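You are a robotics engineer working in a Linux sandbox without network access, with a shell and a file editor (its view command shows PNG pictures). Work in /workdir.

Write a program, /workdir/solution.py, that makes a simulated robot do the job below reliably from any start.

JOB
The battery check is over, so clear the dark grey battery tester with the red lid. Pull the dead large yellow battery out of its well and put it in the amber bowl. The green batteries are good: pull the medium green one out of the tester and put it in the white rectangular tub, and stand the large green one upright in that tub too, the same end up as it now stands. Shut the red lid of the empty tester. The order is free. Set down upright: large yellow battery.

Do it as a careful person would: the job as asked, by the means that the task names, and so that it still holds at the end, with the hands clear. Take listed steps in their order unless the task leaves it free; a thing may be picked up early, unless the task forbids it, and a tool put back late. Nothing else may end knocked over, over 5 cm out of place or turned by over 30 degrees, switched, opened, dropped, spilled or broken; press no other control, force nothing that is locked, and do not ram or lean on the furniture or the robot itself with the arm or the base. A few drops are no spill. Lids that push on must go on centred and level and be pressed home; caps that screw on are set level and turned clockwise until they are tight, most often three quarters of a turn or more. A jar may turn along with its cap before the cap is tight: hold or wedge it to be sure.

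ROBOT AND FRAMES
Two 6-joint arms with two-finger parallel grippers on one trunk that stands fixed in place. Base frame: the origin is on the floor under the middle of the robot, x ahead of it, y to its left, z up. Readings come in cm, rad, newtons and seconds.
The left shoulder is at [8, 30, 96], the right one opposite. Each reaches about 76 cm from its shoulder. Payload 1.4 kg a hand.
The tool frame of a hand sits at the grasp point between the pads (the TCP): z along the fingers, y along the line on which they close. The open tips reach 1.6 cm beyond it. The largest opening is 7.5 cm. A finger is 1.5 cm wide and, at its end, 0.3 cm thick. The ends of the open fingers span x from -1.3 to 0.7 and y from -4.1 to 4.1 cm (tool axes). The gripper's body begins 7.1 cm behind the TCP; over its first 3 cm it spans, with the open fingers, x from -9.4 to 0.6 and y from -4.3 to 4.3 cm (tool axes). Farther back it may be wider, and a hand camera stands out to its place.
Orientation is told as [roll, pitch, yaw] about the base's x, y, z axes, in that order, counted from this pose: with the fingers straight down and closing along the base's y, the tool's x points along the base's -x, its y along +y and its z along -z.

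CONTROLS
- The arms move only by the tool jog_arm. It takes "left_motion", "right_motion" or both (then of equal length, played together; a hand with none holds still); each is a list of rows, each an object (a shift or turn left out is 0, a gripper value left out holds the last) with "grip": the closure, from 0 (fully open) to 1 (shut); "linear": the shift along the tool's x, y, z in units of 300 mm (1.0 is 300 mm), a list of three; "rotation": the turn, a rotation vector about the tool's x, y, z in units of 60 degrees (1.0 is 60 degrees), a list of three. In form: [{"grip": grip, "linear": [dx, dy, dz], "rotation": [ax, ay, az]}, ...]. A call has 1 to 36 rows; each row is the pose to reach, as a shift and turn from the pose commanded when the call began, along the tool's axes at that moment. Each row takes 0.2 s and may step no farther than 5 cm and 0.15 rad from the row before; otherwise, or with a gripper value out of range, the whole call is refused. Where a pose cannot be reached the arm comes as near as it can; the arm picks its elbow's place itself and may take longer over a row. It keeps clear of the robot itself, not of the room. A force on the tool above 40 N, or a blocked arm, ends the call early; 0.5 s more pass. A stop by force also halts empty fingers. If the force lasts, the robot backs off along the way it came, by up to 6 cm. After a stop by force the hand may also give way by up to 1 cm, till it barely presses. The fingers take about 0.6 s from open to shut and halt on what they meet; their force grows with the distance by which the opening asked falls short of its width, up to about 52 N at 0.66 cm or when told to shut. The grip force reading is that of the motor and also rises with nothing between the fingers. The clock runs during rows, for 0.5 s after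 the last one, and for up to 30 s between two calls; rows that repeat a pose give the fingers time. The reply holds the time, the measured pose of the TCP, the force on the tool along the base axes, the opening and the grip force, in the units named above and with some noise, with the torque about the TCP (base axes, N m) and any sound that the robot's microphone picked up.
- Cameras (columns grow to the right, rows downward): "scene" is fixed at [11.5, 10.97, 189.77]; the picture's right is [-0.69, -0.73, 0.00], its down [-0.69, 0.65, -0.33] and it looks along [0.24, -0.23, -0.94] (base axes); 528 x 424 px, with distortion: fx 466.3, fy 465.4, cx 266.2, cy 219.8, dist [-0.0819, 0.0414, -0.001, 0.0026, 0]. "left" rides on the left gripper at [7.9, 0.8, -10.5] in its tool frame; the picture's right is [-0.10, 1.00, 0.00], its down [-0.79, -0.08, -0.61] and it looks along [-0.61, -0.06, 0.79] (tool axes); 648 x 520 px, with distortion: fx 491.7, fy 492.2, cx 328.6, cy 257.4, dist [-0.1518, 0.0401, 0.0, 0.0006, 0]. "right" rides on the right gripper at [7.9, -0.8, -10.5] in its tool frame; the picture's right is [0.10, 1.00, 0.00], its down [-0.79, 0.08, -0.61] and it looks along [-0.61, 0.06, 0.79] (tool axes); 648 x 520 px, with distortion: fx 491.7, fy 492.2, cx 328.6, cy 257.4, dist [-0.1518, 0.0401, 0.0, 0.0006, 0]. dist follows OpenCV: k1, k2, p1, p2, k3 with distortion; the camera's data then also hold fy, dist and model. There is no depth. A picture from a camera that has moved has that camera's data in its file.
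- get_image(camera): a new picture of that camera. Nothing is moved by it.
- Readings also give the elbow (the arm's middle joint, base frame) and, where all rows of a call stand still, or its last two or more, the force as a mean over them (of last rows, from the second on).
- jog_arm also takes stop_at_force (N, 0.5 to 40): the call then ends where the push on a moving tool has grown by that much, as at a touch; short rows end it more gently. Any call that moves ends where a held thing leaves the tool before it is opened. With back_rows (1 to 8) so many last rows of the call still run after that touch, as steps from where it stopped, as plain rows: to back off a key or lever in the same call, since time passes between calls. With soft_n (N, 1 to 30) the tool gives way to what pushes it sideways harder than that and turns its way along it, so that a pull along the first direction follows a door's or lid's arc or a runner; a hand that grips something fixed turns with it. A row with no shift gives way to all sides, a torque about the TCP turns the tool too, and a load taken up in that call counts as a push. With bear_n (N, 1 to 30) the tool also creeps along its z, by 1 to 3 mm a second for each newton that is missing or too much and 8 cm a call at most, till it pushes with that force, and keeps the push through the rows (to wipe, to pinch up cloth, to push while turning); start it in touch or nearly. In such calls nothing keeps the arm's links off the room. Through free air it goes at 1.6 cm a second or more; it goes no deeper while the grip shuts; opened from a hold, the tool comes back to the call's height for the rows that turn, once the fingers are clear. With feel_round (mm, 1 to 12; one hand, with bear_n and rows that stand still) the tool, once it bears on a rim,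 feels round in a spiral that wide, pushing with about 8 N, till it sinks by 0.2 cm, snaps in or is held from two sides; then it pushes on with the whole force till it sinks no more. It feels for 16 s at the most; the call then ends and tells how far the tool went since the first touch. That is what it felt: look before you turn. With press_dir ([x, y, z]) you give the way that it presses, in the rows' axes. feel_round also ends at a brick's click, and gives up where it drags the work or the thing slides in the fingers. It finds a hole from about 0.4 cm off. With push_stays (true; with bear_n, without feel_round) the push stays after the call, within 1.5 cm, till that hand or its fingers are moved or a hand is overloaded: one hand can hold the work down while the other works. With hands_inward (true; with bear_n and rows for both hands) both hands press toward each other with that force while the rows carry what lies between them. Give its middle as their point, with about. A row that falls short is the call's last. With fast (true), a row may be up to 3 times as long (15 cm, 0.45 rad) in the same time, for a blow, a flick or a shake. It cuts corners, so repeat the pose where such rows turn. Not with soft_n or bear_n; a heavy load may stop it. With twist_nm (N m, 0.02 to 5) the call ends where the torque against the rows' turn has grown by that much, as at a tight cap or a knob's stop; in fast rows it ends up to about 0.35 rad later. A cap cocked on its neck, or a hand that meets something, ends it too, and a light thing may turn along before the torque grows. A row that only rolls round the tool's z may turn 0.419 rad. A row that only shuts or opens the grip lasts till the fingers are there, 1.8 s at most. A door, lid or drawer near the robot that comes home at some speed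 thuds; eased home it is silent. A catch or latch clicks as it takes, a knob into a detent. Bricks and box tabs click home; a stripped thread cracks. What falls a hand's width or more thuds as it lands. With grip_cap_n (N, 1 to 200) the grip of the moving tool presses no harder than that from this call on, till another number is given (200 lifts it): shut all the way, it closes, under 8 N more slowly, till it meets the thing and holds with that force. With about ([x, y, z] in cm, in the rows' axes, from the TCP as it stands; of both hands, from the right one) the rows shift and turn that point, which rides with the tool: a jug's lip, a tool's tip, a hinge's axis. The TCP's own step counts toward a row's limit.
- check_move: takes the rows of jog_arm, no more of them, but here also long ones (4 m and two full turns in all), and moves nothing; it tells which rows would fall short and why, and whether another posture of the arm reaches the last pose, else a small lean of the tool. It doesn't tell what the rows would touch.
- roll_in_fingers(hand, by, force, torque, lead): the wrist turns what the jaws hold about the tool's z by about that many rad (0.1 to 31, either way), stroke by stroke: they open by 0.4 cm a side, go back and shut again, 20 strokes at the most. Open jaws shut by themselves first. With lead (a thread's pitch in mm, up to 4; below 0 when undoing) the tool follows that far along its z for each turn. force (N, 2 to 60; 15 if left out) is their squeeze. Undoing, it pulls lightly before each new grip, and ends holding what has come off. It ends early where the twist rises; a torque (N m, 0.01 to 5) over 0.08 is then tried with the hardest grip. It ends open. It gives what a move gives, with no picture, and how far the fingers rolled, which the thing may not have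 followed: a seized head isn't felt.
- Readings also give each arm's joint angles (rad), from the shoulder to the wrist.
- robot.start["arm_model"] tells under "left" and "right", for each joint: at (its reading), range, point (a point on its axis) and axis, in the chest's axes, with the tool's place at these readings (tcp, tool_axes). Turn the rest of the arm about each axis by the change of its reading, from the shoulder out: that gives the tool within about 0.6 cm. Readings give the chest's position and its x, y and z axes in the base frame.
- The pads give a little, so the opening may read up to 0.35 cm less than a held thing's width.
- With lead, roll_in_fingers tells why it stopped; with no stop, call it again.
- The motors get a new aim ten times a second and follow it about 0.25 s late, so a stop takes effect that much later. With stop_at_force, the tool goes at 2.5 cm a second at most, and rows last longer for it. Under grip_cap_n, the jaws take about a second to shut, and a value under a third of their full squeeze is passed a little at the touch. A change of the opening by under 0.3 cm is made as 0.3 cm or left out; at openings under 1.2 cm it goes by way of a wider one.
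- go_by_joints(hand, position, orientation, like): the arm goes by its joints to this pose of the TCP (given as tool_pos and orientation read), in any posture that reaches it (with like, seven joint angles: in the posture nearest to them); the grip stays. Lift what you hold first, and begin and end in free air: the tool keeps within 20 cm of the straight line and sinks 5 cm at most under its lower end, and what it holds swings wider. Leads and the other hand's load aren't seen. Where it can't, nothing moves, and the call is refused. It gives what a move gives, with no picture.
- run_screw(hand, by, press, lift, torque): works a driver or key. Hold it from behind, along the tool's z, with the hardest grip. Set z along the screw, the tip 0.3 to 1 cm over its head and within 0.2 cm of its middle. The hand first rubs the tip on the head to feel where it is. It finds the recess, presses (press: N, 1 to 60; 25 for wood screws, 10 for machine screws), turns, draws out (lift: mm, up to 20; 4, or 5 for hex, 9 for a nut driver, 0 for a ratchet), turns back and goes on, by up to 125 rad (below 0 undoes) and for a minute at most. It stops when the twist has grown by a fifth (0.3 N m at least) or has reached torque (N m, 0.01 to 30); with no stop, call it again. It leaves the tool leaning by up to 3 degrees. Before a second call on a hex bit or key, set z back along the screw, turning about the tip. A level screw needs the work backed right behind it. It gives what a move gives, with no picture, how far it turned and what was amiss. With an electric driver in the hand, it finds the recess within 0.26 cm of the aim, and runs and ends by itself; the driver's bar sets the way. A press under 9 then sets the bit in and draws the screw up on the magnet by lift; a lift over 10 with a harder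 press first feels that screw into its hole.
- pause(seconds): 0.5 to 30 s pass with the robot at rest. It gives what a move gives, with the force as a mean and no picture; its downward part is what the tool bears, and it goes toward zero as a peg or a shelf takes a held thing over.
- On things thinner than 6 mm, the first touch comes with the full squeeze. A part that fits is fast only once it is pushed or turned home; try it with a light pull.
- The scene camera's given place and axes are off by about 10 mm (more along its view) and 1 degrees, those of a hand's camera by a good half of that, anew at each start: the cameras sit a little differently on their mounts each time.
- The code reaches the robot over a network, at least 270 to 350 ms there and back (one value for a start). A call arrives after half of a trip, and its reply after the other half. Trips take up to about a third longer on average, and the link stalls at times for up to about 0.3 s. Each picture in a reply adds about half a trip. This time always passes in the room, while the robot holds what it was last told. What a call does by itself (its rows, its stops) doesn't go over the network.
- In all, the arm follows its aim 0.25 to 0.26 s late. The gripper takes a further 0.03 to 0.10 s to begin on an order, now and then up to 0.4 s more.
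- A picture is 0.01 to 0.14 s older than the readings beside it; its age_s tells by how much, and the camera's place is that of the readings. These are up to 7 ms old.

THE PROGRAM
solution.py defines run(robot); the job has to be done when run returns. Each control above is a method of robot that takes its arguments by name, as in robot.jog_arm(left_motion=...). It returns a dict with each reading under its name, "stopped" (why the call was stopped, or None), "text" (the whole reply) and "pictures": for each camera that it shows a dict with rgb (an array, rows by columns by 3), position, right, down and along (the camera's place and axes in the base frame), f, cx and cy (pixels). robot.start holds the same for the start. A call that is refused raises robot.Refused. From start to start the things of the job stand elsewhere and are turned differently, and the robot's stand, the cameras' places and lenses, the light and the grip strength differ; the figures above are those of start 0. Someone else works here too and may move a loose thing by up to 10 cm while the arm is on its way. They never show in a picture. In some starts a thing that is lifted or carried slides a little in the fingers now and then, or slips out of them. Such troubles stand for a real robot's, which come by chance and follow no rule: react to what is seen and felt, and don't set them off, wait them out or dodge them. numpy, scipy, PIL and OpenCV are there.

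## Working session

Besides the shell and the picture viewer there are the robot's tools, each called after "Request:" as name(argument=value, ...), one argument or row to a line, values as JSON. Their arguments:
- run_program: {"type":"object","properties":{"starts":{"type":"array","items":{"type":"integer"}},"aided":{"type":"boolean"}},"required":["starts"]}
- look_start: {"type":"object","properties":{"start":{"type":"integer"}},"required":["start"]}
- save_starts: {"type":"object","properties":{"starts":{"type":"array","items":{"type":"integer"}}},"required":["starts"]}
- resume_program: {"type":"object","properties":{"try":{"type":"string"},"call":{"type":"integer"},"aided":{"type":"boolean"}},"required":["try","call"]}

Start 0 reads:
clock: 0.0
left_tool_pos: [30.65, 30.13, 103.26]
left_orientation: [0.005, -0.004, -0.004]
left_ft_force: [0.5, -0.1, -0.2]
left_moment: [0.0, 0.01, 0.0]
left_width: 7.5
left_finger_force: 0.1
left_joint angles: [-0.002, 0.086, 0.0, 1.525, 1.527, 1.576, -0.005]
left_elbow: [10.18, 29.99, 122.29]
right_tool_pos: [23.95, -46.56, 103.44]
right_orientation: [-0.021, -0.012, -0.003]
right_ft_force: [0.0, -0.1, 0.8]
right_moment: [0.0, -0.04, 0.0]
right_width: 7.5
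right_finger_force: 0.0
right_joint angles: [-0.632, 0.023, 0.0, 1.583, 1.513, 1.581, -0.628]
right_elbow: [8.09, -31.5, 122.39]
chest position: [-0.01, -0.0, 95.98]
chest axes: [[1.0, 0.0, 0.0], [0.0, 1.0, 0.0], [0.0, 0.0, 1.0]]
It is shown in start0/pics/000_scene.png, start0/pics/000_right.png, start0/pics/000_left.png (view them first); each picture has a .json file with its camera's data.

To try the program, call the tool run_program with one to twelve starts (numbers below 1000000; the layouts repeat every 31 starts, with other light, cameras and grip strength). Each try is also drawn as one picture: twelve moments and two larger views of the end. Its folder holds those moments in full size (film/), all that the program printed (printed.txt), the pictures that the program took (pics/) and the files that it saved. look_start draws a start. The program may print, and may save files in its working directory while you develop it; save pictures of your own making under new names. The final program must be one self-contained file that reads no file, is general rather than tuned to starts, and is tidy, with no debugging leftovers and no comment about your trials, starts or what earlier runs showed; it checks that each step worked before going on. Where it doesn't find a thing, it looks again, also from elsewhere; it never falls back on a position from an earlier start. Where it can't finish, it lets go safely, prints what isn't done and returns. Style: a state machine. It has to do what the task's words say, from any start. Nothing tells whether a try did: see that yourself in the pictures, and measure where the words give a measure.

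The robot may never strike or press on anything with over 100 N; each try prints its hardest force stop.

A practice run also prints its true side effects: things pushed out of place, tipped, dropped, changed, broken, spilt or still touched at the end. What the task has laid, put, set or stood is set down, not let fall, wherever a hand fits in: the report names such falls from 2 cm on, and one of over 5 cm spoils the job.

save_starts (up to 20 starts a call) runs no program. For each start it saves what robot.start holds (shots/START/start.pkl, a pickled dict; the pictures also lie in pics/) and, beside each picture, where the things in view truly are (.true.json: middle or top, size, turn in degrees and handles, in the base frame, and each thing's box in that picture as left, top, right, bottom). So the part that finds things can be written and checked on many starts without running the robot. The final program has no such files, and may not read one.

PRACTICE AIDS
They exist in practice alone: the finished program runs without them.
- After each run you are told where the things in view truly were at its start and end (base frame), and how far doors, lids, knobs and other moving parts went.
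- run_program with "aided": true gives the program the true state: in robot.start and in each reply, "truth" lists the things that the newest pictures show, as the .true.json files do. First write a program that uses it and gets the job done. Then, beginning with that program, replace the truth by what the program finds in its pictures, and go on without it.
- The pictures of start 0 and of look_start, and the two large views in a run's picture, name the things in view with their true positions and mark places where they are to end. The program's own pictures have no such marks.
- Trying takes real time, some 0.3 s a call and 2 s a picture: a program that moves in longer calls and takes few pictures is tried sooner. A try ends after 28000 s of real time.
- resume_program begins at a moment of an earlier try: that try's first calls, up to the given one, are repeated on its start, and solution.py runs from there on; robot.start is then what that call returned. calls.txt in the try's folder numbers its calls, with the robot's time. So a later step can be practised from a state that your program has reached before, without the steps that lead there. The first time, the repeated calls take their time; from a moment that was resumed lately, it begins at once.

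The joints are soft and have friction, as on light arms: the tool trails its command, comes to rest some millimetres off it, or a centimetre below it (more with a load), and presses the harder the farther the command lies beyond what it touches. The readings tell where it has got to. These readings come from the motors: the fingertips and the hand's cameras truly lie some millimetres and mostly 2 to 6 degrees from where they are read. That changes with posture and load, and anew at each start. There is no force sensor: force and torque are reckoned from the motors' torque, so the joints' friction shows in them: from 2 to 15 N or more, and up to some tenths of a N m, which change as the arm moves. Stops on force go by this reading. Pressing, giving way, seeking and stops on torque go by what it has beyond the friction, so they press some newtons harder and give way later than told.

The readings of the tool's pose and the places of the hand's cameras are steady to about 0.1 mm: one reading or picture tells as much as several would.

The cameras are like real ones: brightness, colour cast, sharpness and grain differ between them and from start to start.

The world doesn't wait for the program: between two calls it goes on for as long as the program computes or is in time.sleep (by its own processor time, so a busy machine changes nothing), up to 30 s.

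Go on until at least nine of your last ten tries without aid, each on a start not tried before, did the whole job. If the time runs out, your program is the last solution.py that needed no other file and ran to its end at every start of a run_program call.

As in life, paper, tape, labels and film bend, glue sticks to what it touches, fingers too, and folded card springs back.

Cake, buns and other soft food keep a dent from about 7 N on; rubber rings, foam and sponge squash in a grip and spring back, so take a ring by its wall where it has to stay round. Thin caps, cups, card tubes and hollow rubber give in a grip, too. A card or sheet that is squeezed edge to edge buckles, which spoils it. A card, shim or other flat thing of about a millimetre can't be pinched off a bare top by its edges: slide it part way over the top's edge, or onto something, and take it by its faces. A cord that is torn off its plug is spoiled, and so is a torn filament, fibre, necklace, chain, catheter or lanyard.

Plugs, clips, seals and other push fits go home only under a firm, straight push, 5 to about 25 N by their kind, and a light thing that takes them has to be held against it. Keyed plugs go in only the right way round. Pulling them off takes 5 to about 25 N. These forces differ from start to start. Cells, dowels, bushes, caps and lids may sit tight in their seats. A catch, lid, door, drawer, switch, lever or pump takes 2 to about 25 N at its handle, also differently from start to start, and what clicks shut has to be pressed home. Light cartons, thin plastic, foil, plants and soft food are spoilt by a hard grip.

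```bash
cd /workdir; ls -laR . | head -50; cat start0/pics/*.json; nproc; free -g; python3 -c "import cv2, scipy, numpy; print(cv2.__version__, scipy.__version__, numpy.__version__)"; pip list 2>/dev/null
```

```text
.:
total 16
drwxr-xr-x  4 agent agent 4096 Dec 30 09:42 .
drwxr-xr-x 22 root  root  4096 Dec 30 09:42 ..
drwxr-xr-x  2 agent agent 4096 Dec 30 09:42 pics
drwxr-xr-x  3 agent agent 4096 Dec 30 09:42 start0

./pics:
total 8
drwxr-xr-x 2 agent agent 4096 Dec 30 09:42 .
drwxr-xr-x 4 agent agent 4096 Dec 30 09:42 ..

./start0:
total 12
drwxr-xr-x 3 agent agent 4096 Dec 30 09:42 .
drwxr-xr-x 4 agent agent 4096 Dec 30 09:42 ..
drwxr-xr-x 2 agent agent 4096 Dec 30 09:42 pics

./start0/pics:
total 1340
drwxr-xr-x 2 agent agent   4096 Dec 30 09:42 .
drwxr-xr-x 3 agent agent   4096 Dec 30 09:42 ..
-rw-r--r-- 1 agent agent    272 Jan  1  1970 000_left.json
-rw-r--r-- 1 agent agent 457613 Jan  1  1970 000_left.png
-rw-r--r-- 1 agent agent    272 Jan  1  1970 000_right.json
-rw-r--r-- 1 agent agent 479312 Jan  1  1970 000_right.png
-rw-r--r-- 1 agent agent    274 Jan  1  1970 000_scene.json
-rw-r--r-- 1 agent agent 407915 Jan  1  1970 000_scene.png
{"position": [22.71, 30.76, 113.61], "right": [0.1014, 0.9948, 0.0061], "down": [0.7848, -0.0838, 0.6141], "along": [0.6114, -0.0574, -0.7892], "f": 491.7, "cx": 328.6, "cy": 257.4, "fy": 492.2, "dist": [-0.1518, 0.0401, 0.0, 0.0006, 0], "model": "radial", "age_s": 0.053}{"position": [15.99, -47.04, 113.85], "right": [-0.0922, 0.9955, -0.0226], "down": [0.7807, 0.0863, 0.6189], "along": [0.618, 0.0394, -0.7852], "f": 491.7, "cx": 328.6, "cy": 257.4, "fy": 492.2, "dist": [-0.1518, 0.0401, 0.0, 0.0006, 0], "model": "radial", "age_s": 0.032}{"position": [11.5, 10.97, 189.77], "right": [-0.6854, -0.7282, 0.0], "down": [-0.6872, 0.6468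, -0.3307], "along": [0.2408, -0.2267, -0.9437], "f": 466.3, "cx": 266.2, "cy": 219.8, "fy": 465.4, "dist": [-0.0819, 0.0414, -0.001, 0.0026, 0], "model": "radial", "age_s": 0.031}2
               total        used        free      shared  buff/cache   available
Mem:               3           0           3           0           0           3
Swap:              0           0           0
4.12.0 1.16.1 2.3.5
```

View /workdir/start0/pics/000_scene.png

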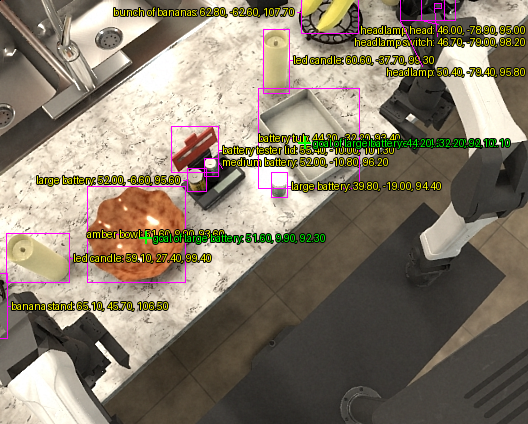

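View /workdir/start0/pics/000_right.png

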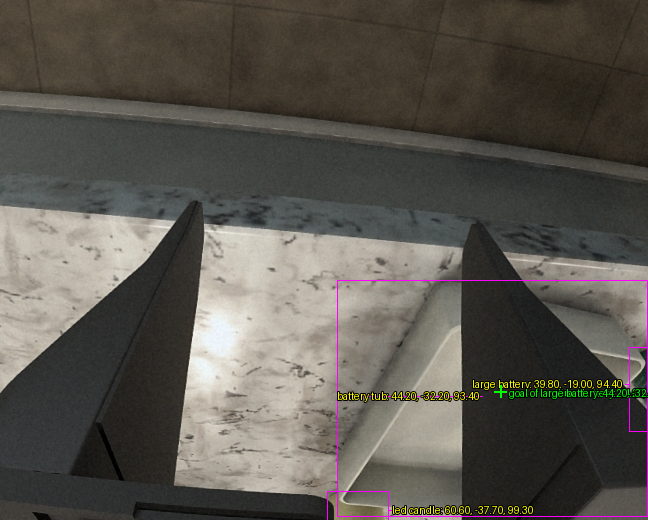

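View /workdir/start0/pics/000_left.png

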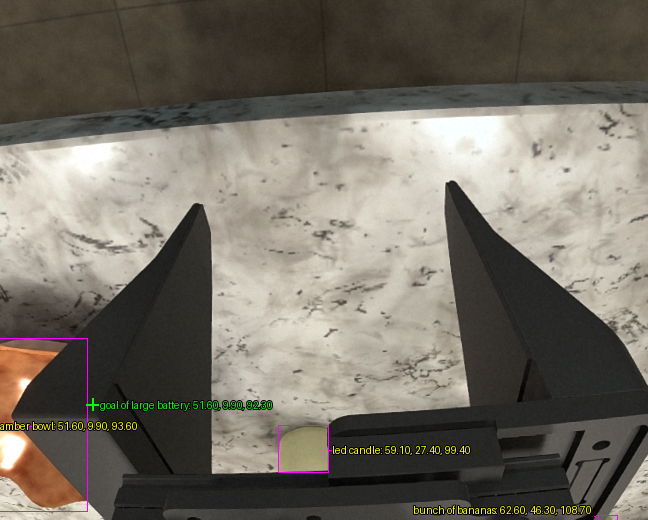

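Request:
save_starts(
  starts=[0,1,2,3,4,5,6,7,8,9,10,11,12,13,14,15,16,17,18,19],
)

```text
shots/0: start.pkl, pics/000_scene.true.json, pics/000_right.true.json, pics/000_left.true.json
shots/1: start.pkl, pics/000_scene.true.json, pics/000_right.true.json, pics/000_left.true.json
shots/2: start.pkl, pics/000_scene.true.json, pics/000_right.true.json, pics/000_left.true.json
shots/3: start.pkl, pics/000_scene.true.json, pics/000_right.true.json, pics/000_left.true.json
shots/4: start.pkl, pics/000_scene.true.json, pics/000_right.true.json, pics/000_left.true.json
shots/5: start.pkl, pics/000_scene.true.json, pics/000_right.true.json, pics/000_left.true.json
shots/6: start.pkl, pics/000_scene.true.json, pics/000_right.true.json, pics/000_left.true.json
shots/7: start.pkl, pics/000_scene.true.json, pics/000_right.true.json, pics/000_left.true.json
shots/8: start.pkl, pics/000_scene.true.json, pics/000_right.true.json, pics/000_left.true.json
shots/9: start.pkl, pics/000_scene.true.json, pics/000_right.true.json, pics/000_left.true.json
shots/10: start.pkl, pics/000_scene.true.json, pics/000_right.true.json, pics/000_left.true.json
shots/11: start.pkl, pics/000_scene.true.json, pics/000_right.true.json, pics/000_left.true.json
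shots/12: start.pkl, pics/000_scene.true.json, pics/000_right.true.json, pics/000_left.true.json
shots/13: start.pkl, pics/000_scene.true.json, pics/000_right.true.json, pics/000_left.true.json
shots/14: start.pkl, pics/000_scene.true.json, pics/000_right.true.json, pics/000_left.true.json
shots/15: start.pkl, pics/000_scene.true.json, pics/000_right.true.json, pics/000_left.true.json
shots/16: start.pkl, pics/000_scene.true.json, pics/000_right.true.json, pics/000_left.true.json
shots/17: start.pkl, pics/000_scene.true.json, pics/000_right.true.json, pics/000_left.true.json
shots/18: start.pkl, pics/000_scene.true.json, pics/000_right.true.json, pics/000_left.true.json
shots/19: start.pkl, pics/000_scene.true.json, pics/000_right.true.json, pics/000_left.true.json
```

```bash
cd /workdir; ls -R . | head -60
```

```text
.:
pics
shots
start0

./pics:

./shots:
0
1
10
11
12
13
14
15
16
17
18
19
2
3
4
5
6
7
8
9

./shots/0:
pics
start.pkl

./shots/0/pics:
000_left.json
000_left.png
000_left.true.json
000_right.json
000_right.png
000_right.true.json
000_scene.json
000_scene.png
000_scene.true.json

./shots/1:
pics
start.pkl

./shots/1/pics:
000_left.json
000_left.png
000_left.true.json
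000_right.json
000_right.png
000_right.true.json
000_scene.json
000_scene.png
000_scene.true.json

./shots/10:
```

```bash
cd /workdir; cat shots/0/pics/000_scene.true.json; echo; python3 -c "
import pickle, numpy as np
s=pickle.load(open('shots/0/start.pkl','rb'))
for k,v in s.items():
    if k=='pictures':
        for c,p in v.items(): print(c,{a:(b if a!='rgb' else b.shape) for a,b in p.items()})
    else: print(k,':',v)
"
```

```text
{"time_s": 0.0, "things": [{"name": "large battery", "centre": [52.0, -6.6, 95.6], "size": [3.3, 3.2, 6.1], "yaw": -90.0, "tilt": 0, "foot_top_z": [92.6, 98.7], "box": [187, 168, 206, 191]}, {"name": "amber bowl", "centre": [51.6, 9.9, 93.6], "size": [20.0, 19.0, 4.5], "yaw": -72.0, "tilt": 0, "foot_top_z": [91.4, 95.9], "box": [87, 186, 185, 282]}, {"name": "medium battery", "centre": [52.0, -10.8, 96.2], "size": [2.6, 2.5, 5.0], "yaw": -90.0, "tilt": 0, "foot_top_z": [93.7, 98.7], "box": [204, 158, 218, 176]}, {"name": "battery tub", "centre": [44.2, -32.2, 93.4], "size": [20.0, 14.0, 4.0], "yaw": -9.0, "tilt": 0, "foot_top_z": [91.4, 95.4], "box": [258, 88, 359, 188]}, {"name": "large battery", "centre": [39.8, -19.0, 94.4], "size": [3.3, 3.2, 6.1], "yaw": 147.0, "tilt": 0, "foot_top_z": [91.4, 97.5], "box": [271, 172, 287, 197]}, {"name": "battery tester lid", "centre": [55.4, -10.0, 101.3], "handles": [[56.1, -10.0, 104.6]], "moves": "turns", "axis": [0.0, 1.0, 0.0], "pivot": [55.0, -10.0, 99.1], "now": 100.0, "shut_open": [0.0, 100.0], "box": [171, 126, 218, 172]}, {"name": "led candle", "centre": [59.1, 27.4, 99.4], "size": [5.4, 5.4, 16.1], "yaw": 10.0, "tilt": 0, "foot_top_z": [91.4, 107.5], "box": [6, 233, 69, 282]}, {"name": "bunch of bananas", "centre": [62.6, 46.3, 108.7], "size": [16.7, 10.6, 19.4], "yaw": -90.0, "tilt":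 2, "foot_top_z": [98.8, 118.7]}, {"name": "led candle", "centre": [60.6, -37.7, 99.3], "size": [5.4, 5.4, 15.8], "yaw": 60.0, "tilt": 0, "foot_top_z": [91.4, 107.2], "box": [263, 29, 289, 93]}, {"name": "banana stand", "centre": [65.1, 45.7, 106.5], "size": [17.0, 18.2, 30.1], "yaw": -90.0, "tilt": 0, "foot_top_z": [91.4, 121.5], "box": [-9, 273, 7, 338]}, {"name": "headlamp switch", "centre": [46.7, -79.0, 98.2], "moves": "slides", "axis": [0.0, 0.0, -1.0], "now": -0.0, "shut_open": [0.0, 0.2], "box": [434, 3, 441, 8]}, {"name": "headlamp head", "centre": [46.0, -78.9, 95.0], "handles": [[44.5, -78.8, 93.9]], "moves": "turns", "axis": [-0.1, -0.99, 0.0], "pivot": [47.3, -79.1, 92.8], "now": 0.0, "shut_open": [0.0, 60.0], "box": [421, -1, 455, 20]}, {"name": "bunch of bananas", "centre": [62.8, -62.6, 107.7], "size": [23.9, 9.2, 22.8], "yaw": -90.0, "tilt": 0, "foot_top_z": [96.3, 119.1], "box": [301, -4, 358, 33]}, {"name": "headlamp", "centre": [50.4, -79.4, 95.8], "size": [7.2, 8.6, 8.8], "yaw": -96.0, "tilt": 0, "foot_top_z": [91.4, 100.2], "box": [400, -4, 444, 20]}]}
stopped : None
text : clock: 0.0
left_tool_pos: [30.65, 30.13, 103.26]
left_orientation: [0.005, -0.004, -0.004]
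left_ft_force: [0.5, -0.1, -0.2]
left_moment: [0.0, 0.01, 0.0]
left_width: 7.5
left_finger_force: 0.1
left_joint angles: [-0.002, 0.086, 0.0, 1.525, 1.527, 1.576, -0.005]
left_elbow: [10.18, 29.99, 122.29]
right_tool_pos: [23.95, -46.56, 103.44]
right_orientation: [-0.021, -0.012, -0.003]
right_ft_force: [0.0, -0.1, 0.8]
right_moment: [0.0, -0.04, 0.0]
right_width: 7.5
right_finger_force: 0.0
right_joint angles: [-0.632, 0.023, 0.0, 1.583, 1.513, 1.581, -0.628]
right_elbow: [8.09, -31.5, 122.39]
chest position: [-0.01, -0.0, 95.98]
chest axes: [[1.0, 0.0, 0.0], [0.0, 1.0, 0.0], [0.0, 0.0, 1.0]]
clock : 0.0
left_tool_pos : [30.65, 30.13, 103.26]
left_orientation : [0.005, -0.004, -0.004]
left_ft_force : [0.5, -0.1, -0.2]
left_moment : [0.0, 0.01, 0.0]
left_width : 7.5
left_finger_force : 0.1
left_joint angles : [-0.002, 0.086, 0.0, 1.525, 1.527, 1.576, -0.005]
left_elbow : [10.18, 29.99, 122.29]
right_tool_pos : [23.95, -46.56, 103.44]
right_orientation : [-0.021, -0.012, -0.003]
right_ft_force : [0.0, -0.1, 0.8]
right_moment : [0.0, -0.04, 0.0]
right_width : 7.5
right_finger_force : 0.0
right_joint angles : [-0.632, 0.023, 0.0, 1.583, 1.513, 1.581, -0.628]
right_elbow : [8.09, -31.5, 122.39]
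chest position : [-0.01, -0.0, 95.98]
chest axes : [[1.0, 0.0, 0.0], [0.0, 1.0, 0.0], [0.0, 0.0, 1.0]]
scene {'position': array([ 11.5 ,  10.97, 189.77]), 'right': array([-0.6854, -0.7282,  0.    ]), 'down': array([-0.6872,  0.6468, -0.3307]), 'along': array([ 0.2408, -0.2267, -0.9437]), 'f': 466.3, 'cx': 266.2, 'cy': 219.8, 'fy': 465.4, 'dist': array([-0.0819,  0.0414, -0.001 ,  0.0026,  0.    ]), 'model': 'radial', 'age_s': 0.031, 'rgb': (424, 528, 3)}
right {'position': array([ 15.99, -47.04, 113.85]), 'right': array([-0.0922,  0.9955, -0.0226]), 'down': array([0.7807, 0.0863, 0.6189]), 'along': array([ 0.618 ,  0.0394, -0.7852]), 'f': 491.7, 'cx': 328.6, 'cy': 257.4, 'fy': 492.2, 'dist': array([-0.1518,  0.0401,  0.    ,  0.0006,  0.    ]), 'model': 'radial', 'age_s': 0.032, 'rgb': (520, 648, 3)}
left {'position': array([ 22.71,  30.76, 113.61]), 'right': array([0.1014, 0.9948, 0.0061]), 'down': array([ 0.7848, -0.0838,  0.6141]), 'along': array([ 0.6114, -0.0574, -0.7892]), 'f': 491.7, 'cx': 328.6, 'cy': 257.4, 'fy': 492.2, 'dist': array([-0.1518,  0.0401,  0.    ,  0.0006,  0.    ]), 'model': 'radial', 'age_s': 0.053, 'rgb': (520, 648, 3)}
arm_model : {'left': {'at': [-0.00105, 0.08465, 0.0, 1.52629, 1.52646, 1.57673, -0.00436], 'range': [[-2.58309, 3.01942], [-1.53589, 2.05949], [0.0, 0.0], [0.03491, 3.05433], [-1.53589, 1.53589], [0.03491, 3.10669], [-2.05949, 2.05949]], 'point': [[6.0, 30.0, -4.09], [8.0, 30.0, 0.0], [8.0, 30.0, 0.0], [10.23, 30.0, 26.31], [34.96, 30.03, 31.32], [38.94, 30.03, 23.93], [35.0, 30.05, 20.39]], 'axis': [[0.0, 0.0, -1.0], [-0.001, 1.0, 0.0], [0.0, 0.0, 0.0], [-0.001, 1.0, 0.0], [-0.001, 1.0, 0.0], [1.0, 0.001, 0.0041], [-0.0041, -0.006, 1.0]], 'slides': [False, False, False, False, False, False, False], 'tcp': [30.65, 30.14, 7.27], 'tool_axes':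 [[-1.0, 0.0034, -0.0041], [0.0034, 1.0, 0.006], [0.0041, 0.006, -1.0]]}, 'right': {'at': [-0.63198, 0.02251, 0.0, 1.58336, 1.51337, 1.58127, -0.62762], 'range': [[-2.58309, 3.01942], [-1.53589, 2.05949], [0.0, 0.0], [0.03491, 3.05433], [-1.53589, 1.53589], [0.03491, 3.10669], [-2.05949, 2.05949]], 'point': [[6.0, -30.0, -4.09], [7.62, -31.18, 0.0], [7.62, -31.18, 0.0], [8.09, -31.53, 26.39], [28.02, -46.12, 31.53], [31.34, -48.55, 24.22], [28.19, -46.3, 20.6]], 'axis': [[0.0, 0.0, 1.0], [0.5908, 0.8068, 0.0], [0.0, 0.0, 0.0], [0.5908, 0.8068, 0.0], [0.5908, 0.8068, 0.0], [-0.8066, 0.5906, -0.0223], [0.0117, -0.0217, -0.9997]], 'slides': [False, False, False, False, False, False, False], 'tcp': [23.95, -46.56, 7.45], 'tool_axes': [[-0.9999, 0.0043, -0.0118], [0.0046, 0.9998, -0.0216], [0.0117, -0.0217, -0.9997]]}}
```

```bash
cd /workdir; cat > summ.py <<'E'
import json,pickle,sys,glob,os
import numpy as np
for i in sorted(int(os.path.basename(p)) for p in glob.glob('shots/*')):
    t=json.load(open(f'shots/{i}/pics/000_scene.true.json'))['things']
    s=pickle.load(open(f'shots/{i}/start.pkl','rb'))
    print('---',i,'L',s['left_tool_pos'],s['left_orientation'],'R',s['right_tool_pos'],s['right_orientation'],'chest',s['chest position'],'cam',s['pictures']['scene']['position'], s['pictures']['scene']['rgb'].shape, s['pictures']['left']['rgb'].shape)
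    oth=[]
    for x in t:
        if 'batter' in x['name'] or 'bowl' in x['name']:
            print('  ',{k:v for k,v in x.items() if k not in('tilt','moves','shut_open')})
        else: oth.append((x['name'],x['centre'],x.get('size')))
    print('   oth',[(o[0],o[1]) for o in oth])
E
python3 summ.py | sed "s/'//g" | head -150
```

```text
--- 0 L [30.65, 30.13, 103.26] [0.005, -0.004, -0.004] R [23.95, -46.56, 103.44] [-0.021, -0.012, -0.003] chest [-0.01, -0.0, 95.98] cam [ 11.5   10.97 189.77] (424, 528, 3) (520, 648, 3)
   {name: large battery, centre: [52.0, -6.6, 95.6], size: [3.3, 3.2, 6.1], yaw: -90.0, foot_top_z: [92.6, 98.7], box: [187, 168, 206, 191]}
   {name: amber bowl, centre: [51.6, 9.9, 93.6], size: [20.0, 19.0, 4.5], yaw: -72.0, foot_top_z: [91.4, 95.9], box: [87, 186, 185, 282]}
   {name: medium battery, centre: [52.0, -10.8, 96.2], size: [2.6, 2.5, 5.0], yaw: -90.0, foot_top_z: [93.7, 98.7], box: [204, 158, 218, 176]}
   {name: battery tub, centre: [44.2, -32.2, 93.4], size: [20.0, 14.0, 4.0], yaw: -9.0, foot_top_z: [91.4, 95.4], box: [258, 88, 359, 188]}
   {name: large battery, centre: [39.8, -19.0, 94.4], size: [3.3, 3.2, 6.1], yaw: 147.0, foot_top_z: [91.4, 97.5], box: [271, 172, 287, 197]}
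   {name: battery tester lid, centre: [55.4, -10.0, 101.3], handles: [[56.1, -10.0, 104.6]], axis: [0.0, 1.0, 0.0], pivot: [55.0, -10.0, 99.1], now: 100.0, box: [171, 126, 218, 172]}
   oth [(led candle, [59.1, 27.4, 99.4]), (bunch of bananas, [62.6, 46.3, 108.7]), (led candle, [60.6, -37.7, 99.3]), (banana stand, [65.1, 45.7, 106.5]), (headlamp switch, [46.7, -79.0, 98.2]), (headlamp head, [46.0, -78.9, 95.0]), (bunch of bananas, [62.8, -62.6, 107.7]), (headlamp, [50.4, -79.4, 95.8])]
--- 1 L [39.63, 29.94, 88.59] [0.007, 0.002, -0.009] R [39.74, -30.19, 88.53] [-0.007, -0.003, 0.006] chest [-0.02, -0.0, 95.99] cam [ 42.48  30.48 194.11] (424, 528, 3) (520, 648, 3)
   {name: large battery, centre: [67.0, 18.4, 95.6], size: [3.3, 3.2, 6.1], yaw: -90.0, foot_top_z: [92.6, 98.7], box: [161, 225, 181, 245]}
   {name: amber bowl, centre: [66.9, 36.1, 93.6], size: [20.0, 19.0, 4.5], yaw: -91.0, foot_top_z: [91.4, 95.9], box: [95, 268, 196, 372]}
   {name: medium battery, centre: [67.0, 14.2, 96.2], size: [2.6, 2.5, 5.0], yaw: -90.0, foot_top_z: [93.7, 98.7], box: [169, 208, 184, 223]}
   {name: battery tub, centre: [58.6, -10.3, 93.4], size: [20.0, 14.0, 4.0], yaw: 84.0, foot_top_z: [91.4, 95.4], box: [202, 76, 292, 178]}
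   {name: large battery, centre: [49.9, 5.0, 94.4], size: [3.3, 3.2, 6.1], yaw: -103.0, foot_top_z: [91.4, 97.5], box: [259, 188, 275, 209]}
   {name: battery tester lid, centre: [70.4, 15.0, 101.3], handles: [[71.1, 15.0, 104.6]], axis: [0.0, 1.0, 0.0], pivot: [70.0, 15.0, 99.1], now: 100.0, box: [142, 182, 169, 239]}
   {name: battery tester, centre: [66.2, 15.0, 95.0], size: [12.0, 8.4, 7.2], yaw: -90.0, foot_top_z: [91.4, 98.6], box: [156, 195, 209, 256]}
   oth [(led candle, [75.6, -12.7, 99.3]), (led candle, [74.1, 52.4, 99.4]), (bunch of bananas, [77.8, -37.6, 107.7]), (banana stand, [80.2, -35.8, 106.5])]
--- 2 L [39.35, 29.73, 88.46] [-0.007, 0.016, -0.011] R [39.36, -30.32, 88.46] [-0.007, 0.014, 0.0] chest [-0.01, -0.01, 96.01] cam [ 49.64  43.   194.85] (424, 528, 3) (520, 648, 3)
   {name: large battery, centre: [67.0, 18.4, 95.6], size: [3.3, 3.2, 6.1], yaw: -90.0, foot_top_z: [92.6, 98.7], box: [195, 208, 211, 226]}
   {name: amber bowl, centre: [57.0, 40.9, 93.6], size: [20.0, 19.0, 4.5], yaw: -159.0, foot_top_z: [91.4, 95.9], box: [190, 269, 278, 360]}
   {name: medium battery, centre: [67.0, 14.2, 96.2], size: [2.6, 2.5, 5.0], yaw: -90.0, foot_top_z: [93.7, 98.7], box: [198, 193, 210, 207]}
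   {name: battery tub, centre: [58.0, -15.6, 93.4], size: [20.0, 14.0, 4.0], yaw: -20.0, foot_top_z: [91.4, 95.4], box: [208, 64, 297, 138]}
   {name: large battery, centre: [54.0, 14.0, 94.4], size: [3.3, 3.2, 6.1], yaw: 87.0, foot_top_z: [91.4, 97.5], box: [250, 196, 264, 215]}
   {name: battery tester lid, centre: [70.4, 15.0, 101.3], handles: [[71.1, 15.0, 104.6]], axis: [0.0, 1.0, 0.0], pivot: [70.0, 15.0, 99.1], now: 100.0, box: [179, 171, 194, 221]}
   {name: battery tester, centre: [66.2, 15.0, 95.0], size: [12.0, 8.4, 7.2], yaw: -90.0, foot_top_z: [91.4, 98.6], box: [190, 185, 229, 233]}
   oth [(headlamp, [65.4, -54.4, 95.8]), (led candle, [75.6, -12.7, 99.3]), (headlamp band, [69.0, -60.7, 93.1]), (led candle, [74.1, 52.4, 99.4]), (bunch of bananas, [77.8, -37.6, 107.7]), (led candle, [74.4, -53.5, 100.6]), (banana stand, [80.2, -35.8, 106.5])]
--- 3 L [39.56, 30.32, 88.68] [0.009, 0.005, 0.0] R [39.74, -30.31, 88.44] [-0.007, 0.0, 0.0] chest [0.0, 0.01, 96.01] cam [ 56.65   1.73 197.48] (424, 528, 3) (520, 648, 3)
   {name: large battery, centre: [67.0, 18.4, 95.6], size: [3.3, 3.2, 6.1], yaw: -90.0, foot_top_z: [92.6, 98.7], box: [305, 175, 320, 192]}
   {name: amber bowl, centre: [60.0, 37.0, 93.6], size: [20.0, 19.0, 4.5], yaw: 85.0, foot_top_z: [91.4, 95.9], box: [258, 69, 337, 148]}
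   {name: medium battery, centre: [67.0, 14.2, 96.2], size: [2.6, 2.5, 5.0], yaw: -90.0, foot_top_z: [93.7, 98.7], box: [305, 195, 317, 207]}
   {name: battery tub, centre: [60.8, -12.8, 93.4], size: [20.0, 14.0, 4.0], yaw: -81.0, foot_top_z: [91.4, 95.4], box: [240, 263, 298, 345]}
   {name: large battery, centre: [54.0, 11.7, 94.4], size: [3.3, 3.2, 6.1], yaw: -51.0, foot_top_z: [91.4, 97.5], box: [250, 195, 264, 211]}
   {name: battery tester lid, centre: [70.4, 15.0, 101.3], handles: [[71.1, 15.0, 104.6]], axis: [0.0, 1.0, 0.0], pivot: [70.0, 15.0, 99.1], now: 100.0, box: [320, 174, 335, 220]}
   {name: battery tester, centre: [66.2, 15.0, 95.0], size: [12.0, 8.4, 7.2], yaw: -90.0, foot_top_z: [91.4, 98.6], box: [286, 173, 325, 224]}
   oth [(led candle, [75.6, -12.7, 99.3]), (led candle, [74.1, 52.4, 99.4]), (bunch of bananas, [77.8, -37.6, 107.7]), (banana stand, [80.2, -35.8, 106.5])]
--- 4 L [39.76, 29.75, 88.68] [-0.009, -0.005, -0.01] R [39.42, -29.87, 88.51] [0.007, 0.01, 0.007] chest [0.01, 0.01, 96.0] cam [ 69.61 -11.51 193.35] (424, 528, 3) (520, 648, 3)
   {name: large battery, centre: [67.0, 18.4, 95.6], size: [3.3, 3.2, 6.1], yaw: -90.0, foot_top_z: [92.6, 98.7], box: [313, 188, 331, 209]}
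   {name: amber bowl, centre: [65.9, 33.1, 93.6], size: [20.0, 19.0, 4.5], yaw: -92.0, foot_top_z: [91.4, 95.9], box: [304, 99, 397, 185]}
   {name: medium battery, centre: [67.0, 14.2, 96.2], size: [2.6, 2.5, 5.0], yaw: -90.0, foot_top_z: [93.7, 98.7], box: [305, 207, 320, 222]}
   {name: battery tub, centre: [60.2, -13.8, 93.4], size: [20.0, 14.0, 4.0], yaw: 73.0, foot_top_z: [91.4, 95.4], box: [158, 258, 273, 373]}
   {name: large battery, centre: [55.6, 10.9, 94.4], size: [3.3, 3.2, 6.1], yaw: 31.0, foot_top_z: [91.4, 97.5], box: [250, 193, 266, 215]}
   {name: battery tester lid, centre: [70.4, 15.0, 101.3], handles: [[71.1, 15.0, 104.6]], axis: [0.0, 1.0, 0.0], pivot: [70.0, 15.0, 99.1], now: 100.0, box: [315, 190, 348, 239]}
   {name: battery tester, centre: [66.2, 15.0, 95.0], size: [12.0, 8.4, 7.2], yaw: -90.0, foot_top_z: [91.4, 98.6], box: [280, 182, 336, 247]}
   oth [(led candle, [75.6, -12.7, 99.3]), (led candle, [74.1, 52.4, 99.4]), (bunch of bananas, [77.8, -37.6, 107.7]), (banana stand, [80.2, -35.8, 106.5])]
--- 5 L [30.86, 29.67, 88.77] [-0.012, -0.014, -0.012] R [39.83, -30.03, 88.58] [-0.007, -0.007, 0.009] chest [-0.01, 0.0, 95.99] cam [ 51.78  10.81 195.28] (424, 528, 3) (520, 648, 3)
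   {name: large battery, centre: [67.0, 8.4, 95.6], size: [3.3, 3.2, 6.1], yaw: -90.0, foot_top_z: [92.6, 98.7], box: [198, 231, 213, 245]}
   {name: amber bowl, centre: [54.7, 30.0, 93.6], size: [20.0, 19.0, 4.5], yaw: 12.0, foot_top_z: [91.4, 95.9], box: [203, 289, 284, 372]}
   {name: medium battery, centre: [67.0, 4.2, 96.2], size: [2.6, 2.5, 5.0], yaw: -90.0, foot_top_z: [93.7, 98.7], box: [201, 216, 213, 228]}
   {name: battery tub, centre: [57.2, -17.0, 93.4], size: [20.0, 14.0, 4.0], yaw: 136.0, foot_top_z: [91.4, 95.4], box: [211, 102, 298, 192]}
   {name: large battery, centre: [50.0, 3.9, 94.4], size: [3.3, 3.2, 6.1], yaw: -118.0, foot_top_z: [91.4, 97.5], box: [267, 221, 281, 235]}
   {name: battery tester lid, centre: [70.4, 5.0, 101.3], handles: [[71.1, 5.0, 104.6]], axis: [0.0, 1.0, 0.0], pivot: [70.0, 5.0, 99.1], now: 100.0, box: [182, 198, 197, 245]}
   {name: battery tester, centre: [66.2, 5.0, 95.0], size: [12.0, 8.4, 7.2], yaw: -90.0, foot_top_z: [91.4, 98.6], box: [193, 202, 230, 250]}
   oth [(led candle, [75.6, -22.7, 99.3]), (headlamp, [65.4, -64.4, 95.8])]
--- 6 L [30.61, 30.17, 88.51] [0.005, -0.002, 0.0] R [39.92, -30.08, 88.48] [0.007, -0.01, 0.002] chest [-0.0, 0.01, 95.99] cam [ 66.4   34.89 191.57] (424, 528, 3) (520, 648, 3)
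   {name: large battery, centre: [67.0, 18.4, 95.6], size: [3.3, 3.2, 6.1], yaw: -90.0, foot_top_z: [92.6, 98.7], box: [208, 271, 228, 293]}
   {name: amber bowl, centre: [55.7, 35.9, 93.6], size: [20.0, 19.0, 4.5], yaw: 161.0, foot_top_z: [91.4, 95.9], box: [264, 277, 380, 392]}
   {name: medium battery, centre: [67.0, 14.2, 96.2], size: [2.6, 2.5, 5.0], yaw: -90.0, foot_top_z: [93.7, 98.7], box: [198, 252, 215, 271]}
   {name: battery tub, centre: [55.5, -17.0, 93.4], size: [20.0, 14.0, 4.0], yaw: -39.0, foot_top_z: [91.4, 95.4], box: [128, 65, 238, 147]}
   {name: large battery, centre: [48.6, 14.5, 94.4], size: [3.3, 3.2, 6.1], yaw: 44.0, foot_top_z: [91.4, 97.5], box: [284, 204, 303, 229]}
   {name: battery tester lid, centre: [70.4, 15.0, 101.3], handles: [[71.1, 15.0, 104.6]], axis: [0.0, 1.0, 0.0], pivot: [70.0, 15.0, 99.1], now: 100.0, box: [170, 242, 209, 298]}
   {name: battery tester, centre: [66.2, 15.0, 95.0], size: [12.0, 8.4, 7.2], yaw: -90.0, foot_top_z: [91.4, 98.6], box: [183, 229, 249, 306]}
   oth [(headlamp head, [61.0, -53.9, 95.0]), (headlamp, [65.4, -54.4, 95.8]), (led candle, [75.6, -12.7, 99.3]), (headlamp band, [69.0, -60.7, 93.1]), (bunch of bananas, [77.8, -37.6, 107.7]), (banana stand, [80.2, -35.8, 106.5]), (led candle, [74.4, -53.5, 100.6])]
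--- 7 L [30.6, 30.06, 103.33] [-0.003, -0.002, -0.002] R [23.69, -46.34, 103.47] [-0.012, 0.0, -0.005] chest [0.01, 0.02, 96.01] cam [ 44.98  -2.52 195.81] (424, 528, 3) (520, 648, 3)
   {name: large battery, centre: [57.0, -1.6, 95.6], size: [3.3, 3.2, 6.1], yaw: -90.0, foot_top_z: [92.6, 98.7], box: [216, 301, 234, 319]}
   {name: amber bowl, centre: [46.0, 17.2, 93.6], size: [20.0, 19.0, 4.5], yaw: 164.0, foot_top_z: [91.4, 95.9], box: [265, 315, 361, 412]}
   {name: medium battery, centre: [57.0, -5.8, 96.2], size: [2.6, 2.5, 5.0], yaw: -90.0, foot_top_z: [93.7, 98.7], box: [209, 287, 223, 299]}
   {name: battery tub, centre: [48.2, -32.5, 93.4], size: [20.0, 14.0, 4.0], yaw: 180.0, foot_top_z: [91.4, 95.4], box: [145, 123, 250, 216]}
   {name: large battery, centre: [37.7, -15.0, 94.4], size: [3.3, 3.2, 6.1], yaw: -17.0, foot_top_z: [91.4, 97.5], box: [267, 205, 283, 224]}
   {name: battery tester lid, centre: [60.4, -5.0, 101.3], handles: [[61.1, -5.0, 104.6]], axis: [0.0, 1.0, 0.0], pivot: [60.0, -5.0, 99.1], now: 100.0, box: [185, 280, 216, 330]}
   {name: battery tester, centre: [56.2, -5.0, 95.0], size: [12.0, 8.4, 7.2], yaw: -90.0, foot_top_z: [91.4, 98.6], box: [195, 262, 252, 326]}
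   oth [(led candle, [64.1, 32.4, 99.4]), (headlamp head, [51.0, -73.9, 95.0]), (headlamp switch, [51.7, -74.0, 98.2]), (led candle, [65.6, -32.7, 99.3]), (headlamp, [55.4, -74.4, 95.8])]
--- 8 L [39.76, 29.97, 88.57] [0.007, -0.002, -0.009] R [39.83, -30.29, 88.48] [-0.005, -0.005, 0.001] chest [0.0, 0.01, 96.01] cam [ 70.99 -15.2  192.78] (424, 528, 3) (520, 648, 3)
   {name: large battery, centre: [67.0, 18.4, 95.6], size: [3.3, 3.2, 6.1], yaw: -90.0, foot_top_z: [92.6, 98.7], box: [348, 209, 370, 234]}
   {name: amber bowl, centre: [67.7, 34.8, 93.6], size: [20.0, 19.0, 4.5], yaw: 109.0, foot_top_z: [91.4, 95.9], box: [356, 113, 458, 208]}
   {name: medium battery, centre: [67.0, 14.2, 96.2], size: [2.6, 2.5, 5.0], yaw: -90.0, foot_top_z: [93.7, 98.7], box: [339, 228, 355, 247]}
   {name: battery tub, centre: [59.5, -5.4, 93.4], size: [20.0, 14.0, 4.0], yaw: 92.0, foot_top_z: [91.4, 95.4], box: [193, 239, 313, 368]}
   {name: large battery, centre: [48.2, 14.8, 94.4], size: [3.3, 3.2, 6.1], yaw: 111.0, foot_top_z: [91.4, 97.5], box: [258, 172, 276, 199]}
   {name: battery tester lid, centre: [70.4, 15.0, 101.3], handles: [[71.1, 15.0, 104.6]], axis: [0.0, 1.0, 0.0], pivot: [70.0, 15.0, 99.1], now: 100.0, box: [348, 212, 389, 265]}
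   {name: battery tester, centre: [66.2, 15.0, 95.0], size: [12.0, 8.4, 7.2], yaw: -90.0, foot_top_z: [91.4, 98.6], box: [309, 202, 374, 275]}
   oth [(led candle, [75.6, -12.7, 99.3]), (led candle, [74.1, 52.4, 99.4])]
--- 9 L [23.74, 46.36, 103.48] [0.014, -0.001, 0.003] R [30.68, -30.25, 88.44] [-0.007, -0.005, 0.0] chest [0.01, -0.01, 95.99] cam [  6.48  11.24 190.25] (424, 528, 3) (520, 648, 3)
   {name: large battery, centre: [57.0, 8.4, 95.6], size: [3.3, 3.2, 6.1], yaw: -90.0, foot_top_z: [92.6, 98.7], box: [235, 191, 252, 216]}
   {name: amber bowl, centre: [44.1, 32.8, 93.6], size: [20.0, 19.0, 4.5], yaw: 179.0, foot_top_z: [91.4, 95.9], box: [71, 231, 178, 332]}
   {name: medium battery, centre: [57.0, 4.2, 96.2], size: [2.6, 2.5, 5.0], yaw: -90.0, foot_top_z: [93.7, 98.7], box: [258, 191, 271, 210]}
   {name: battery tub, centre: [47.3, -16.2, 93.4], size: [20.0, 14.0, 4.0], yaw: 117.0, foot_top_z: [91.4, 95.4], box: [312, 186, 430, 293]}
   {name: large battery, centre: [41.4, 9.5, 94.4], size: [3.3, 3.2, 6.1], yaw: -101.0, foot_top_z: [91.4, 97.5], box: [239, 266, 257, 293]}
   {name: battery tester lid, centre: [60.4, 5.0, 101.3], handles: [[61.1, 5.0, 104.6]], axis: [0.0, 1.0, 0.0], pivot: [60.0, 5.0, 99.1], now: 100.0, box: [230, 160, 285, 187]}
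   {name: battery tester, centre: [56.2, 5.0, 95.0], size: [12.0, 8.4, 7.2], yaw: -90.0, foot_top_z: [91.4, 98.6], box: [231, 183, 292, 237]}
   oth [(led candle, [65.6, -22.7, 99.3]), (led candle, [64.1, 42.4, 99.4]), (banana stand, [70.2, -45.8, 106.5])]
--- 10 L [30.72, 30.01, 88.57] [0.007, -0.007, -0.011] R [39.6, -29.76, 88.53] [0.007, 0.003, 0.009] chest [0.0, -0.01, 96.0] cam [ 30.06  16.33 197.24] (424, 528, 3) (520, 648, 3)
   {name: large battery, centre: [67.0, 18.4, 95.6], size: [3.3, 3.2, 6.1], yaw: -90.0, foot_top_z: [92.6, 98.7], box: [273, 179, 290, 203]}
   {name: amber bowl, centre: [55.7, 39.6, 93.6], size: [20.0, 19.0, 4.5], yaw: -109.0, foot_top_z: [91.4, 95.9], box: [118, 185, 221, 285]}
   {name: medium battery, centre: [67.0, 14.2, 96.2], size: [2.6, 2.5, 5.0], yaw: -90.0, foot_top_z: [93.7, 98.7], box: [296, 183, 309, 201]}
   {name: battery tub, centre: [57.5, -5.2, 93.4], size: [20.0, 14.0, 4.0], yaw: -85.0, foot_top_z: [91.4, 95.4], box: [343, 215, 449, 288]}
   {name: large battery, centre: [54.4, 18.2, 94.4], size: [3.3, 3.2, 6.1], yaw: 56.0, foot_top_z: [91.4, 97.5], box: [268, 242, 285, 265]}
   {name: battery tester lid, centre: [70.4, 15.0, 101.3], handles: [[71.1, 15.0, 104.6]], axis: [0.0, 1.0, 0.0], pivot: [70.0, 15.0, 99.1], now: 100.0, box: [273, 155, 330, 178]}
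   {name: battery tester, centre: [66.2, 15.0, 95.0], size: [12.0, 8.4, 7.2], yaw: -90.0, foot_top_z: [91.4, 98.6], box: [266, 174, 328, 225]}
   oth [(led candle, [75.6, -12.7, 99.3]), (bunch of bananas, [77.8, -37.6, 107.7]), (banana stand, [80.2, -35.8, 106.5])]
--- 11 L [30.64, 29.82, 103.34] [-0.004, -0.005, -0.009] R [23.71, -46.23, 103.45] [-0.005, -0.002, -0.007] chest [-0.0, 0.0, 96.0] cam [ 46.39 -19.2  196.66] (424, 528, 3) (520, 648, 3)
   {name: large battery, centre: [52.0, 3.4, 95.6], size: [3.3, 3.2, 6.1], yaw: -90.0, foot_top_z: [92.6, 98.7], box: [309, 182, 325, 199]}
   {name: amber bowl, centre: [45.1, 21.0, 93.6], size: [20.0, 19.0, 4.5], yaw: -177.0, foot_top_z: [91.4, 95.9], box: [271, 81, 351, 156]}
   {name: medium battery, centre: [52.0, -0.8, 96.2], size: [2.6, 2.5, 5.0], yaw: -90.0, foot_top_z: [93.7, 98.7], box: [305, 200, 318, 212]}
   {name: battery tub, centre: [42.7, -32.5, 93.4], size: [20.0, 14.0, 4.0], yaw: 20.0, foot_top_z: [91.4, 95.4], box: [196, 286, 278, 347]}
   {name: large battery, centre: [50.6, -12.3, 94.4], size: [3.3, 3.2, 6.1], yaw: -55.0, foot_top_z: [91.4, 97.5], box: [285, 241, 299, 255]}
   {name: battery tester lid, centre: [55.4, 0.0, 101.3], handles: [[56.1, 0.0, 104.6]], axis: [0.0, 1.0, 0.0], pivot: [55.0, 0.0, 99.1], now: 100.0, box: [319, 181, 339, 226]}
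   {name: battery tester, centre: [51.2, 0.0, 95.0], size: [12.0, 8.4, 7.2], yaw: -90.0, foot_top_z: [91.4, 98.6], box: [286, 177, 329, 231]}
   oth [(led candle, [59.1, 37.4, 99.4]), (headlamp head, [46.0, -68.9, 95.0]), (headlamp, [50.4, -69.4, 95.8]), (bunch of bananas, [62.8, -52.6, 107.7]), (bunch of bananas, [62.6, 56.3, 108.7]), (led candle, [60.6, -27.7, 99.3]), (led candle, [59.4, -68.5, 100.6]), (banana stand, [65.2, -50.8, 106.5]), (banana stand, [65.1, 55.7, 106.5])]
--- 12 L [39.73, 30.0, 88.63] [0.004, -0.002, -0.005] R [39.77, -29.89, 88.54] [0.007, -0.004, 0.005] chest [0.0, 0.02, 95.99] cam [ 29.79  17.83 195.05] (424, 528, 3) (520, 648, 3)
   {name: large battery, centre: [67.0, 18.4, 95.6], size: [3.3, 3.2, 6.1], yaw: -90.0, foot_top_z: [92.6, 98.7], box: [188, 182, 208, 205]}
   {name: amber bowl, centre: [59.8, 36.2, 93.6], size: [20.0, 19.0, 4.5], yaw: 165.0, foot_top_z: [91.4, 95.9], box: [73, 211, 179, 317]}
   {name: medium battery, centre: [67.0, 14.2, 96.2], size: [2.6, 2.5, 5.0], yaw: -90.0, foot_top_z: [93.7, 98.7], box: [210, 175, 225, 194]}
   {name: battery tub, centre: [59.9, -11.5, 93.4], size: [20.0, 14.0, 4.0], yaw: 116.0, foot_top_z: [91.4, 95.4], box: [294, 116, 407, 230]}
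   {name: large battery, centre: [53.4, 16.3, 94.4], size: [3.3, 3.2, 6.1], yaw: 9.0, foot_top_z: [91.4, 97.5], box: [225, 242, 245, 265]}
   {name: battery tester lid, centre: [70.4, 15.0, 101.3], handles: [[71.1, 15.0, 104.6]], axis: [0.0, 1.0, 0.0], pivot: [70.0, 15.0, 99.1], now: 100.0, box: [175, 145, 233, 180]}
   {name: battery tester, centre: [66.2, 15.0, 95.0], size: [12.0, 8.4, 7.2], yaw: -90.0, foot_top_z: [91.4, 98.6], box: [183, 165, 252, 227]}
   oth [(headlamp head, [61.0, -53.9, 95.0]), (headlamp switch, [61.7, -54.0, 98.2]), (headlamp, [65.4, -54.4, 95.8]), (led candle, [75.6, -12.7, 99.3]), (led candle, [74.1, 52.4, 99.4]), (headlamp band, [69.0, -60.7, 93.1]), (bunch of bananas, [77.8, -37.6, 107.7]), (banana stand, [80.2, -35.8, 106.5]), (led candle, [74.4, -53.5, 100.6])]
--- 13 L [39.81, 30.34, 88.72] [0.007, -0.005, 0.0] R [39.84, -29.92, 88.59] [0.005, -0.007, 0.005] chest [-0.01, -0.01, 96.01] cam [ 58.53 -30.2  197.74] (424, 528, 3) (520, 648, 3)
   {name: large battery, centre: [67.0, -11.6, 95.6], size: [3.3, 3.2, 6.1], yaw: -90.0, foot_top_z: [92.6, 98.7], box: [332, 226, 349, 242]}
   {name: amber bowl, centre: [58.9, 18.9, 93.6], size: [20.0, 19.0, 4.5], yaw: 4.0, foot_top_z: [91.4, 95.9], box: [336, 78, 417, 155]}
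   {name: medium battery, centre: [67.0, -15.8, 96.2], size: [2.6, 2.5, 5.0], yaw: -90.0, foot_top_z: [93.7, 98.7], box: [325, 242, 338, 254]}
   {name: battery tub, centre: [59.3, -38.1, 93.4], size: [20.0, 14.0, 4.0], yaw: 66.0, foot_top_z: [91.4, 95.4], box: [204, 262, 303, 354]}
   {name: large battery, centre: [48.0, -21.0, 94.4], size: [3.3, 3.2, 6.1], yaw: -35.0, foot_top_z: [91.4, 97.5], box: [247, 215, 261, 231]}
   {name: battery tester lid, centre: [70.4, -15.0, 101.3], handles: [[71.1, -15.0, 104.6]], axis: [0.0, 1.0, 0.0], pivot: [70.0, -15.0, 99.1], now: 100.0, box: [332, 232, 365, 273]}
   {name: battery tester, centre: [66.2, -15.0, 95.0], size: [12.0, 8.4, 7.2], yaw: -90.0, foot_top_z: [91.4, 98.6], box: [301, 215, 353, 273]}
   oth [(petroleum jelly tub, [50.4, 60.3, 96.1]), (led candle, [74.1, 22.4, 99.4]), (led candle, [75.6, -42.7, 99.3]), (bunch of bananas, [77.6, 41.3, 108.7]), (banana stand, [80.1, 40.7, 106.5])]
--- 14 L [30.65, 30.08, 88.49] [0.003, -0.005, -0.005] R [30.66, -30.22, 88.44] [-0.005, -0.004, 0.0] chest [-0.01, 0.01, 96.01] cam [ 50.12  30.21 187.42] (424, 528, 3) (520, 648, 3)
   {name: large battery, centre: [67.0, -1.6, 95.6], size: [3.3, 3.2, 6.1], yaw: -90.0, foot_top_z: [92.6, 98.7], box: [172, 191, 191, 213]}
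   {name: amber bowl, centre: [55.4, 21.3, 93.6], size: [20.0, 19.0, 4.5], yaw: 19.0, foot_top_z: [91.4, 95.9], box: [186, 260, 290, 365]}
   {name: medium battery, centre: [67.0, -5.8, 96.2], size: [2.6, 2.5, 5.0], yaw: -90.0, foot_top_z: [93.7, 98.7], box: [174, 173, 190, 191]}
   {name: battery tub, centre: [52.0, -26.8, 93.4], size: [20.0, 14.0, 4.0], yaw: -91.0, foot_top_z: [91.4, 95.4], box: [220, 60, 283, 144]}
   {name: large battery, centre: [47.6, -8.9, 94.4], size: [3.3, 3.2, 6.1], yaw: -1.0, foot_top_z: [91.4, 97.5], box: [265, 159, 281, 183]}
   {name: battery tester lid, centre: [70.4, -5.0, 101.3], handles: [[71.1, -5.0, 104.6]], axis: [0.0, 1.0, 0.0], pivot: [70.0, -5.0, 99.1], now: 100.0, box: [152, 149, 168, 207]}
   {name: battery tester, centre: [66.2, -5.0, 95.0], size: [12.0, 8.4, 7.2], yaw: -90.0, foot_top_z: [91.4, 98.6], box: [166, 165, 209, 220]}
   oth [(led candle, [74.1, 32.4, 99.4])]
--- 15 L [39.79, 30.34, 88.68] [0.007, -0.005, 0.002] R [39.83, -29.84, 88.55] [0.007, -0.005, 0.007] chest [0.01, -0.01, 96.01] cam [ 54.2   28.88 193.9 ] (424, 528, 3) (520, 648, 3)
   {name: large battery, centre: [67.0, 18.4, 95.6], size: [3.3, 3.2, 6.1], yaw: -90.0, foot_top_z: [92.6, 98.7], box: [184, 260, 203, 277]}
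   {name: amber bowl, centre: [65.4, 34.7, 93.6], size: [20.0, 19.0, 4.5], yaw: 4.0, foot_top_z: [91.4, 95.9], box: [166, 295, 263, 394]}
   {name: medium battery, centre: [67.0, 14.2, 96.2], size: [2.6, 2.5, 5.0], yaw: -90.0, foot_top_z: [93.7, 98.7], box: [182, 243, 196, 257]}
   {name: battery tub, centre: [57.5, -13.4, 93.4], size: [20.0, 14.0, 4.0], yaw: 123.0, foot_top_z: [91.4, 95.4], box: [161, 80, 261, 179]}
   {name: large battery, centre: [50.3, 2.4, 94.4], size: [3.3, 3.2, 6.1], yaw: 145.0, foot_top_z: [91.4, 97.5], box: [246, 176, 262, 197]}
   {name: battery tester lid, centre: [70.4, 15.0, 101.3], handles: [[71.1, 15.0, 104.6]], axis: [0.0, 1.0, 0.0], pivot: [70.0, 15.0, 99.1], now: 100.0, box: [161, 227, 179, 280]}
   {name: battery tester, centre: [66.2, 15.0, 95.0], size: [12.0, 8.4, 7.2], yaw: -90.0, foot_top_z: [91.4, 98.6], box: [173, 225, 220, 284]}
   oth [(headlamp, [65.4, -54.4, 95.8]), (led candle, [75.6, -12.7, 99.3]), (led candle, [74.1, 52.4, 99.4]), (headlamp band, [69.0, -60.7, 93.1]), (bunch of bananas, [77.8, -37.6, 107.7]), (banana stand, [80.2, -35.8, 106.5]), (led candle, [74.4, -53.5, 100.6])]
--- 16 L [30.6, 30.25, 103.33] [0.005, -0.002, 0.0] R [23.67, -46.33, 103.47] [-0.012, 0.0, -0.005] chest [-0.01, -0.01, 95.99] cam [ 49.62 -17.74 200.31] (424, 528, 3) (520, 648, 3)
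   {name: large battery, centre: [52.0, 13.4, 95.6], size: [3.3, 3.2, 6.1], yaw: -90.0, foot_top_z: [92.6, 98.7], box: [314, 154, 333, 176]}
   {name: amber bowl, centre: [49.4, 32.0, 93.6], size: [20.0, 19.0, 4.5], yaw: -177.0, foot_top_z: [91.4, 95.9], box: [290, 38, 386, 127]}
   {name: medium battery, centre: [52.0, 9.2, 96.2], size: [2.6, 2.5, 5.0], yaw: -90.0, foot_top_z: [93.7, 98.7], box: [309, 175, 324, 191]}
   {name: battery tub, centre: [38.6, -20.2, 93.4], size: [20.0, 14.0, 4.0], yaw: 111.0, foot_top_z: [91.4, 95.4], box: [173, 248, 245, 350]}
   {name: large battery, centre: [43.2, 9.0, 94.4], size: [3.3, 3.2, 6.1], yaw: -85.0, foot_top_z: [91.4, 97.5], box: [268, 162, 284, 184]}
   {name: battery tester lid, centre: [55.4, 10.0, 101.3], handles: [[56.1, 10.0, 104.6]], axis: [0.0, 1.0, 0.0], pivot: [55.0, 10.0, 99.1], now: 100.0, box: [324, 152, 350, 207]}
```

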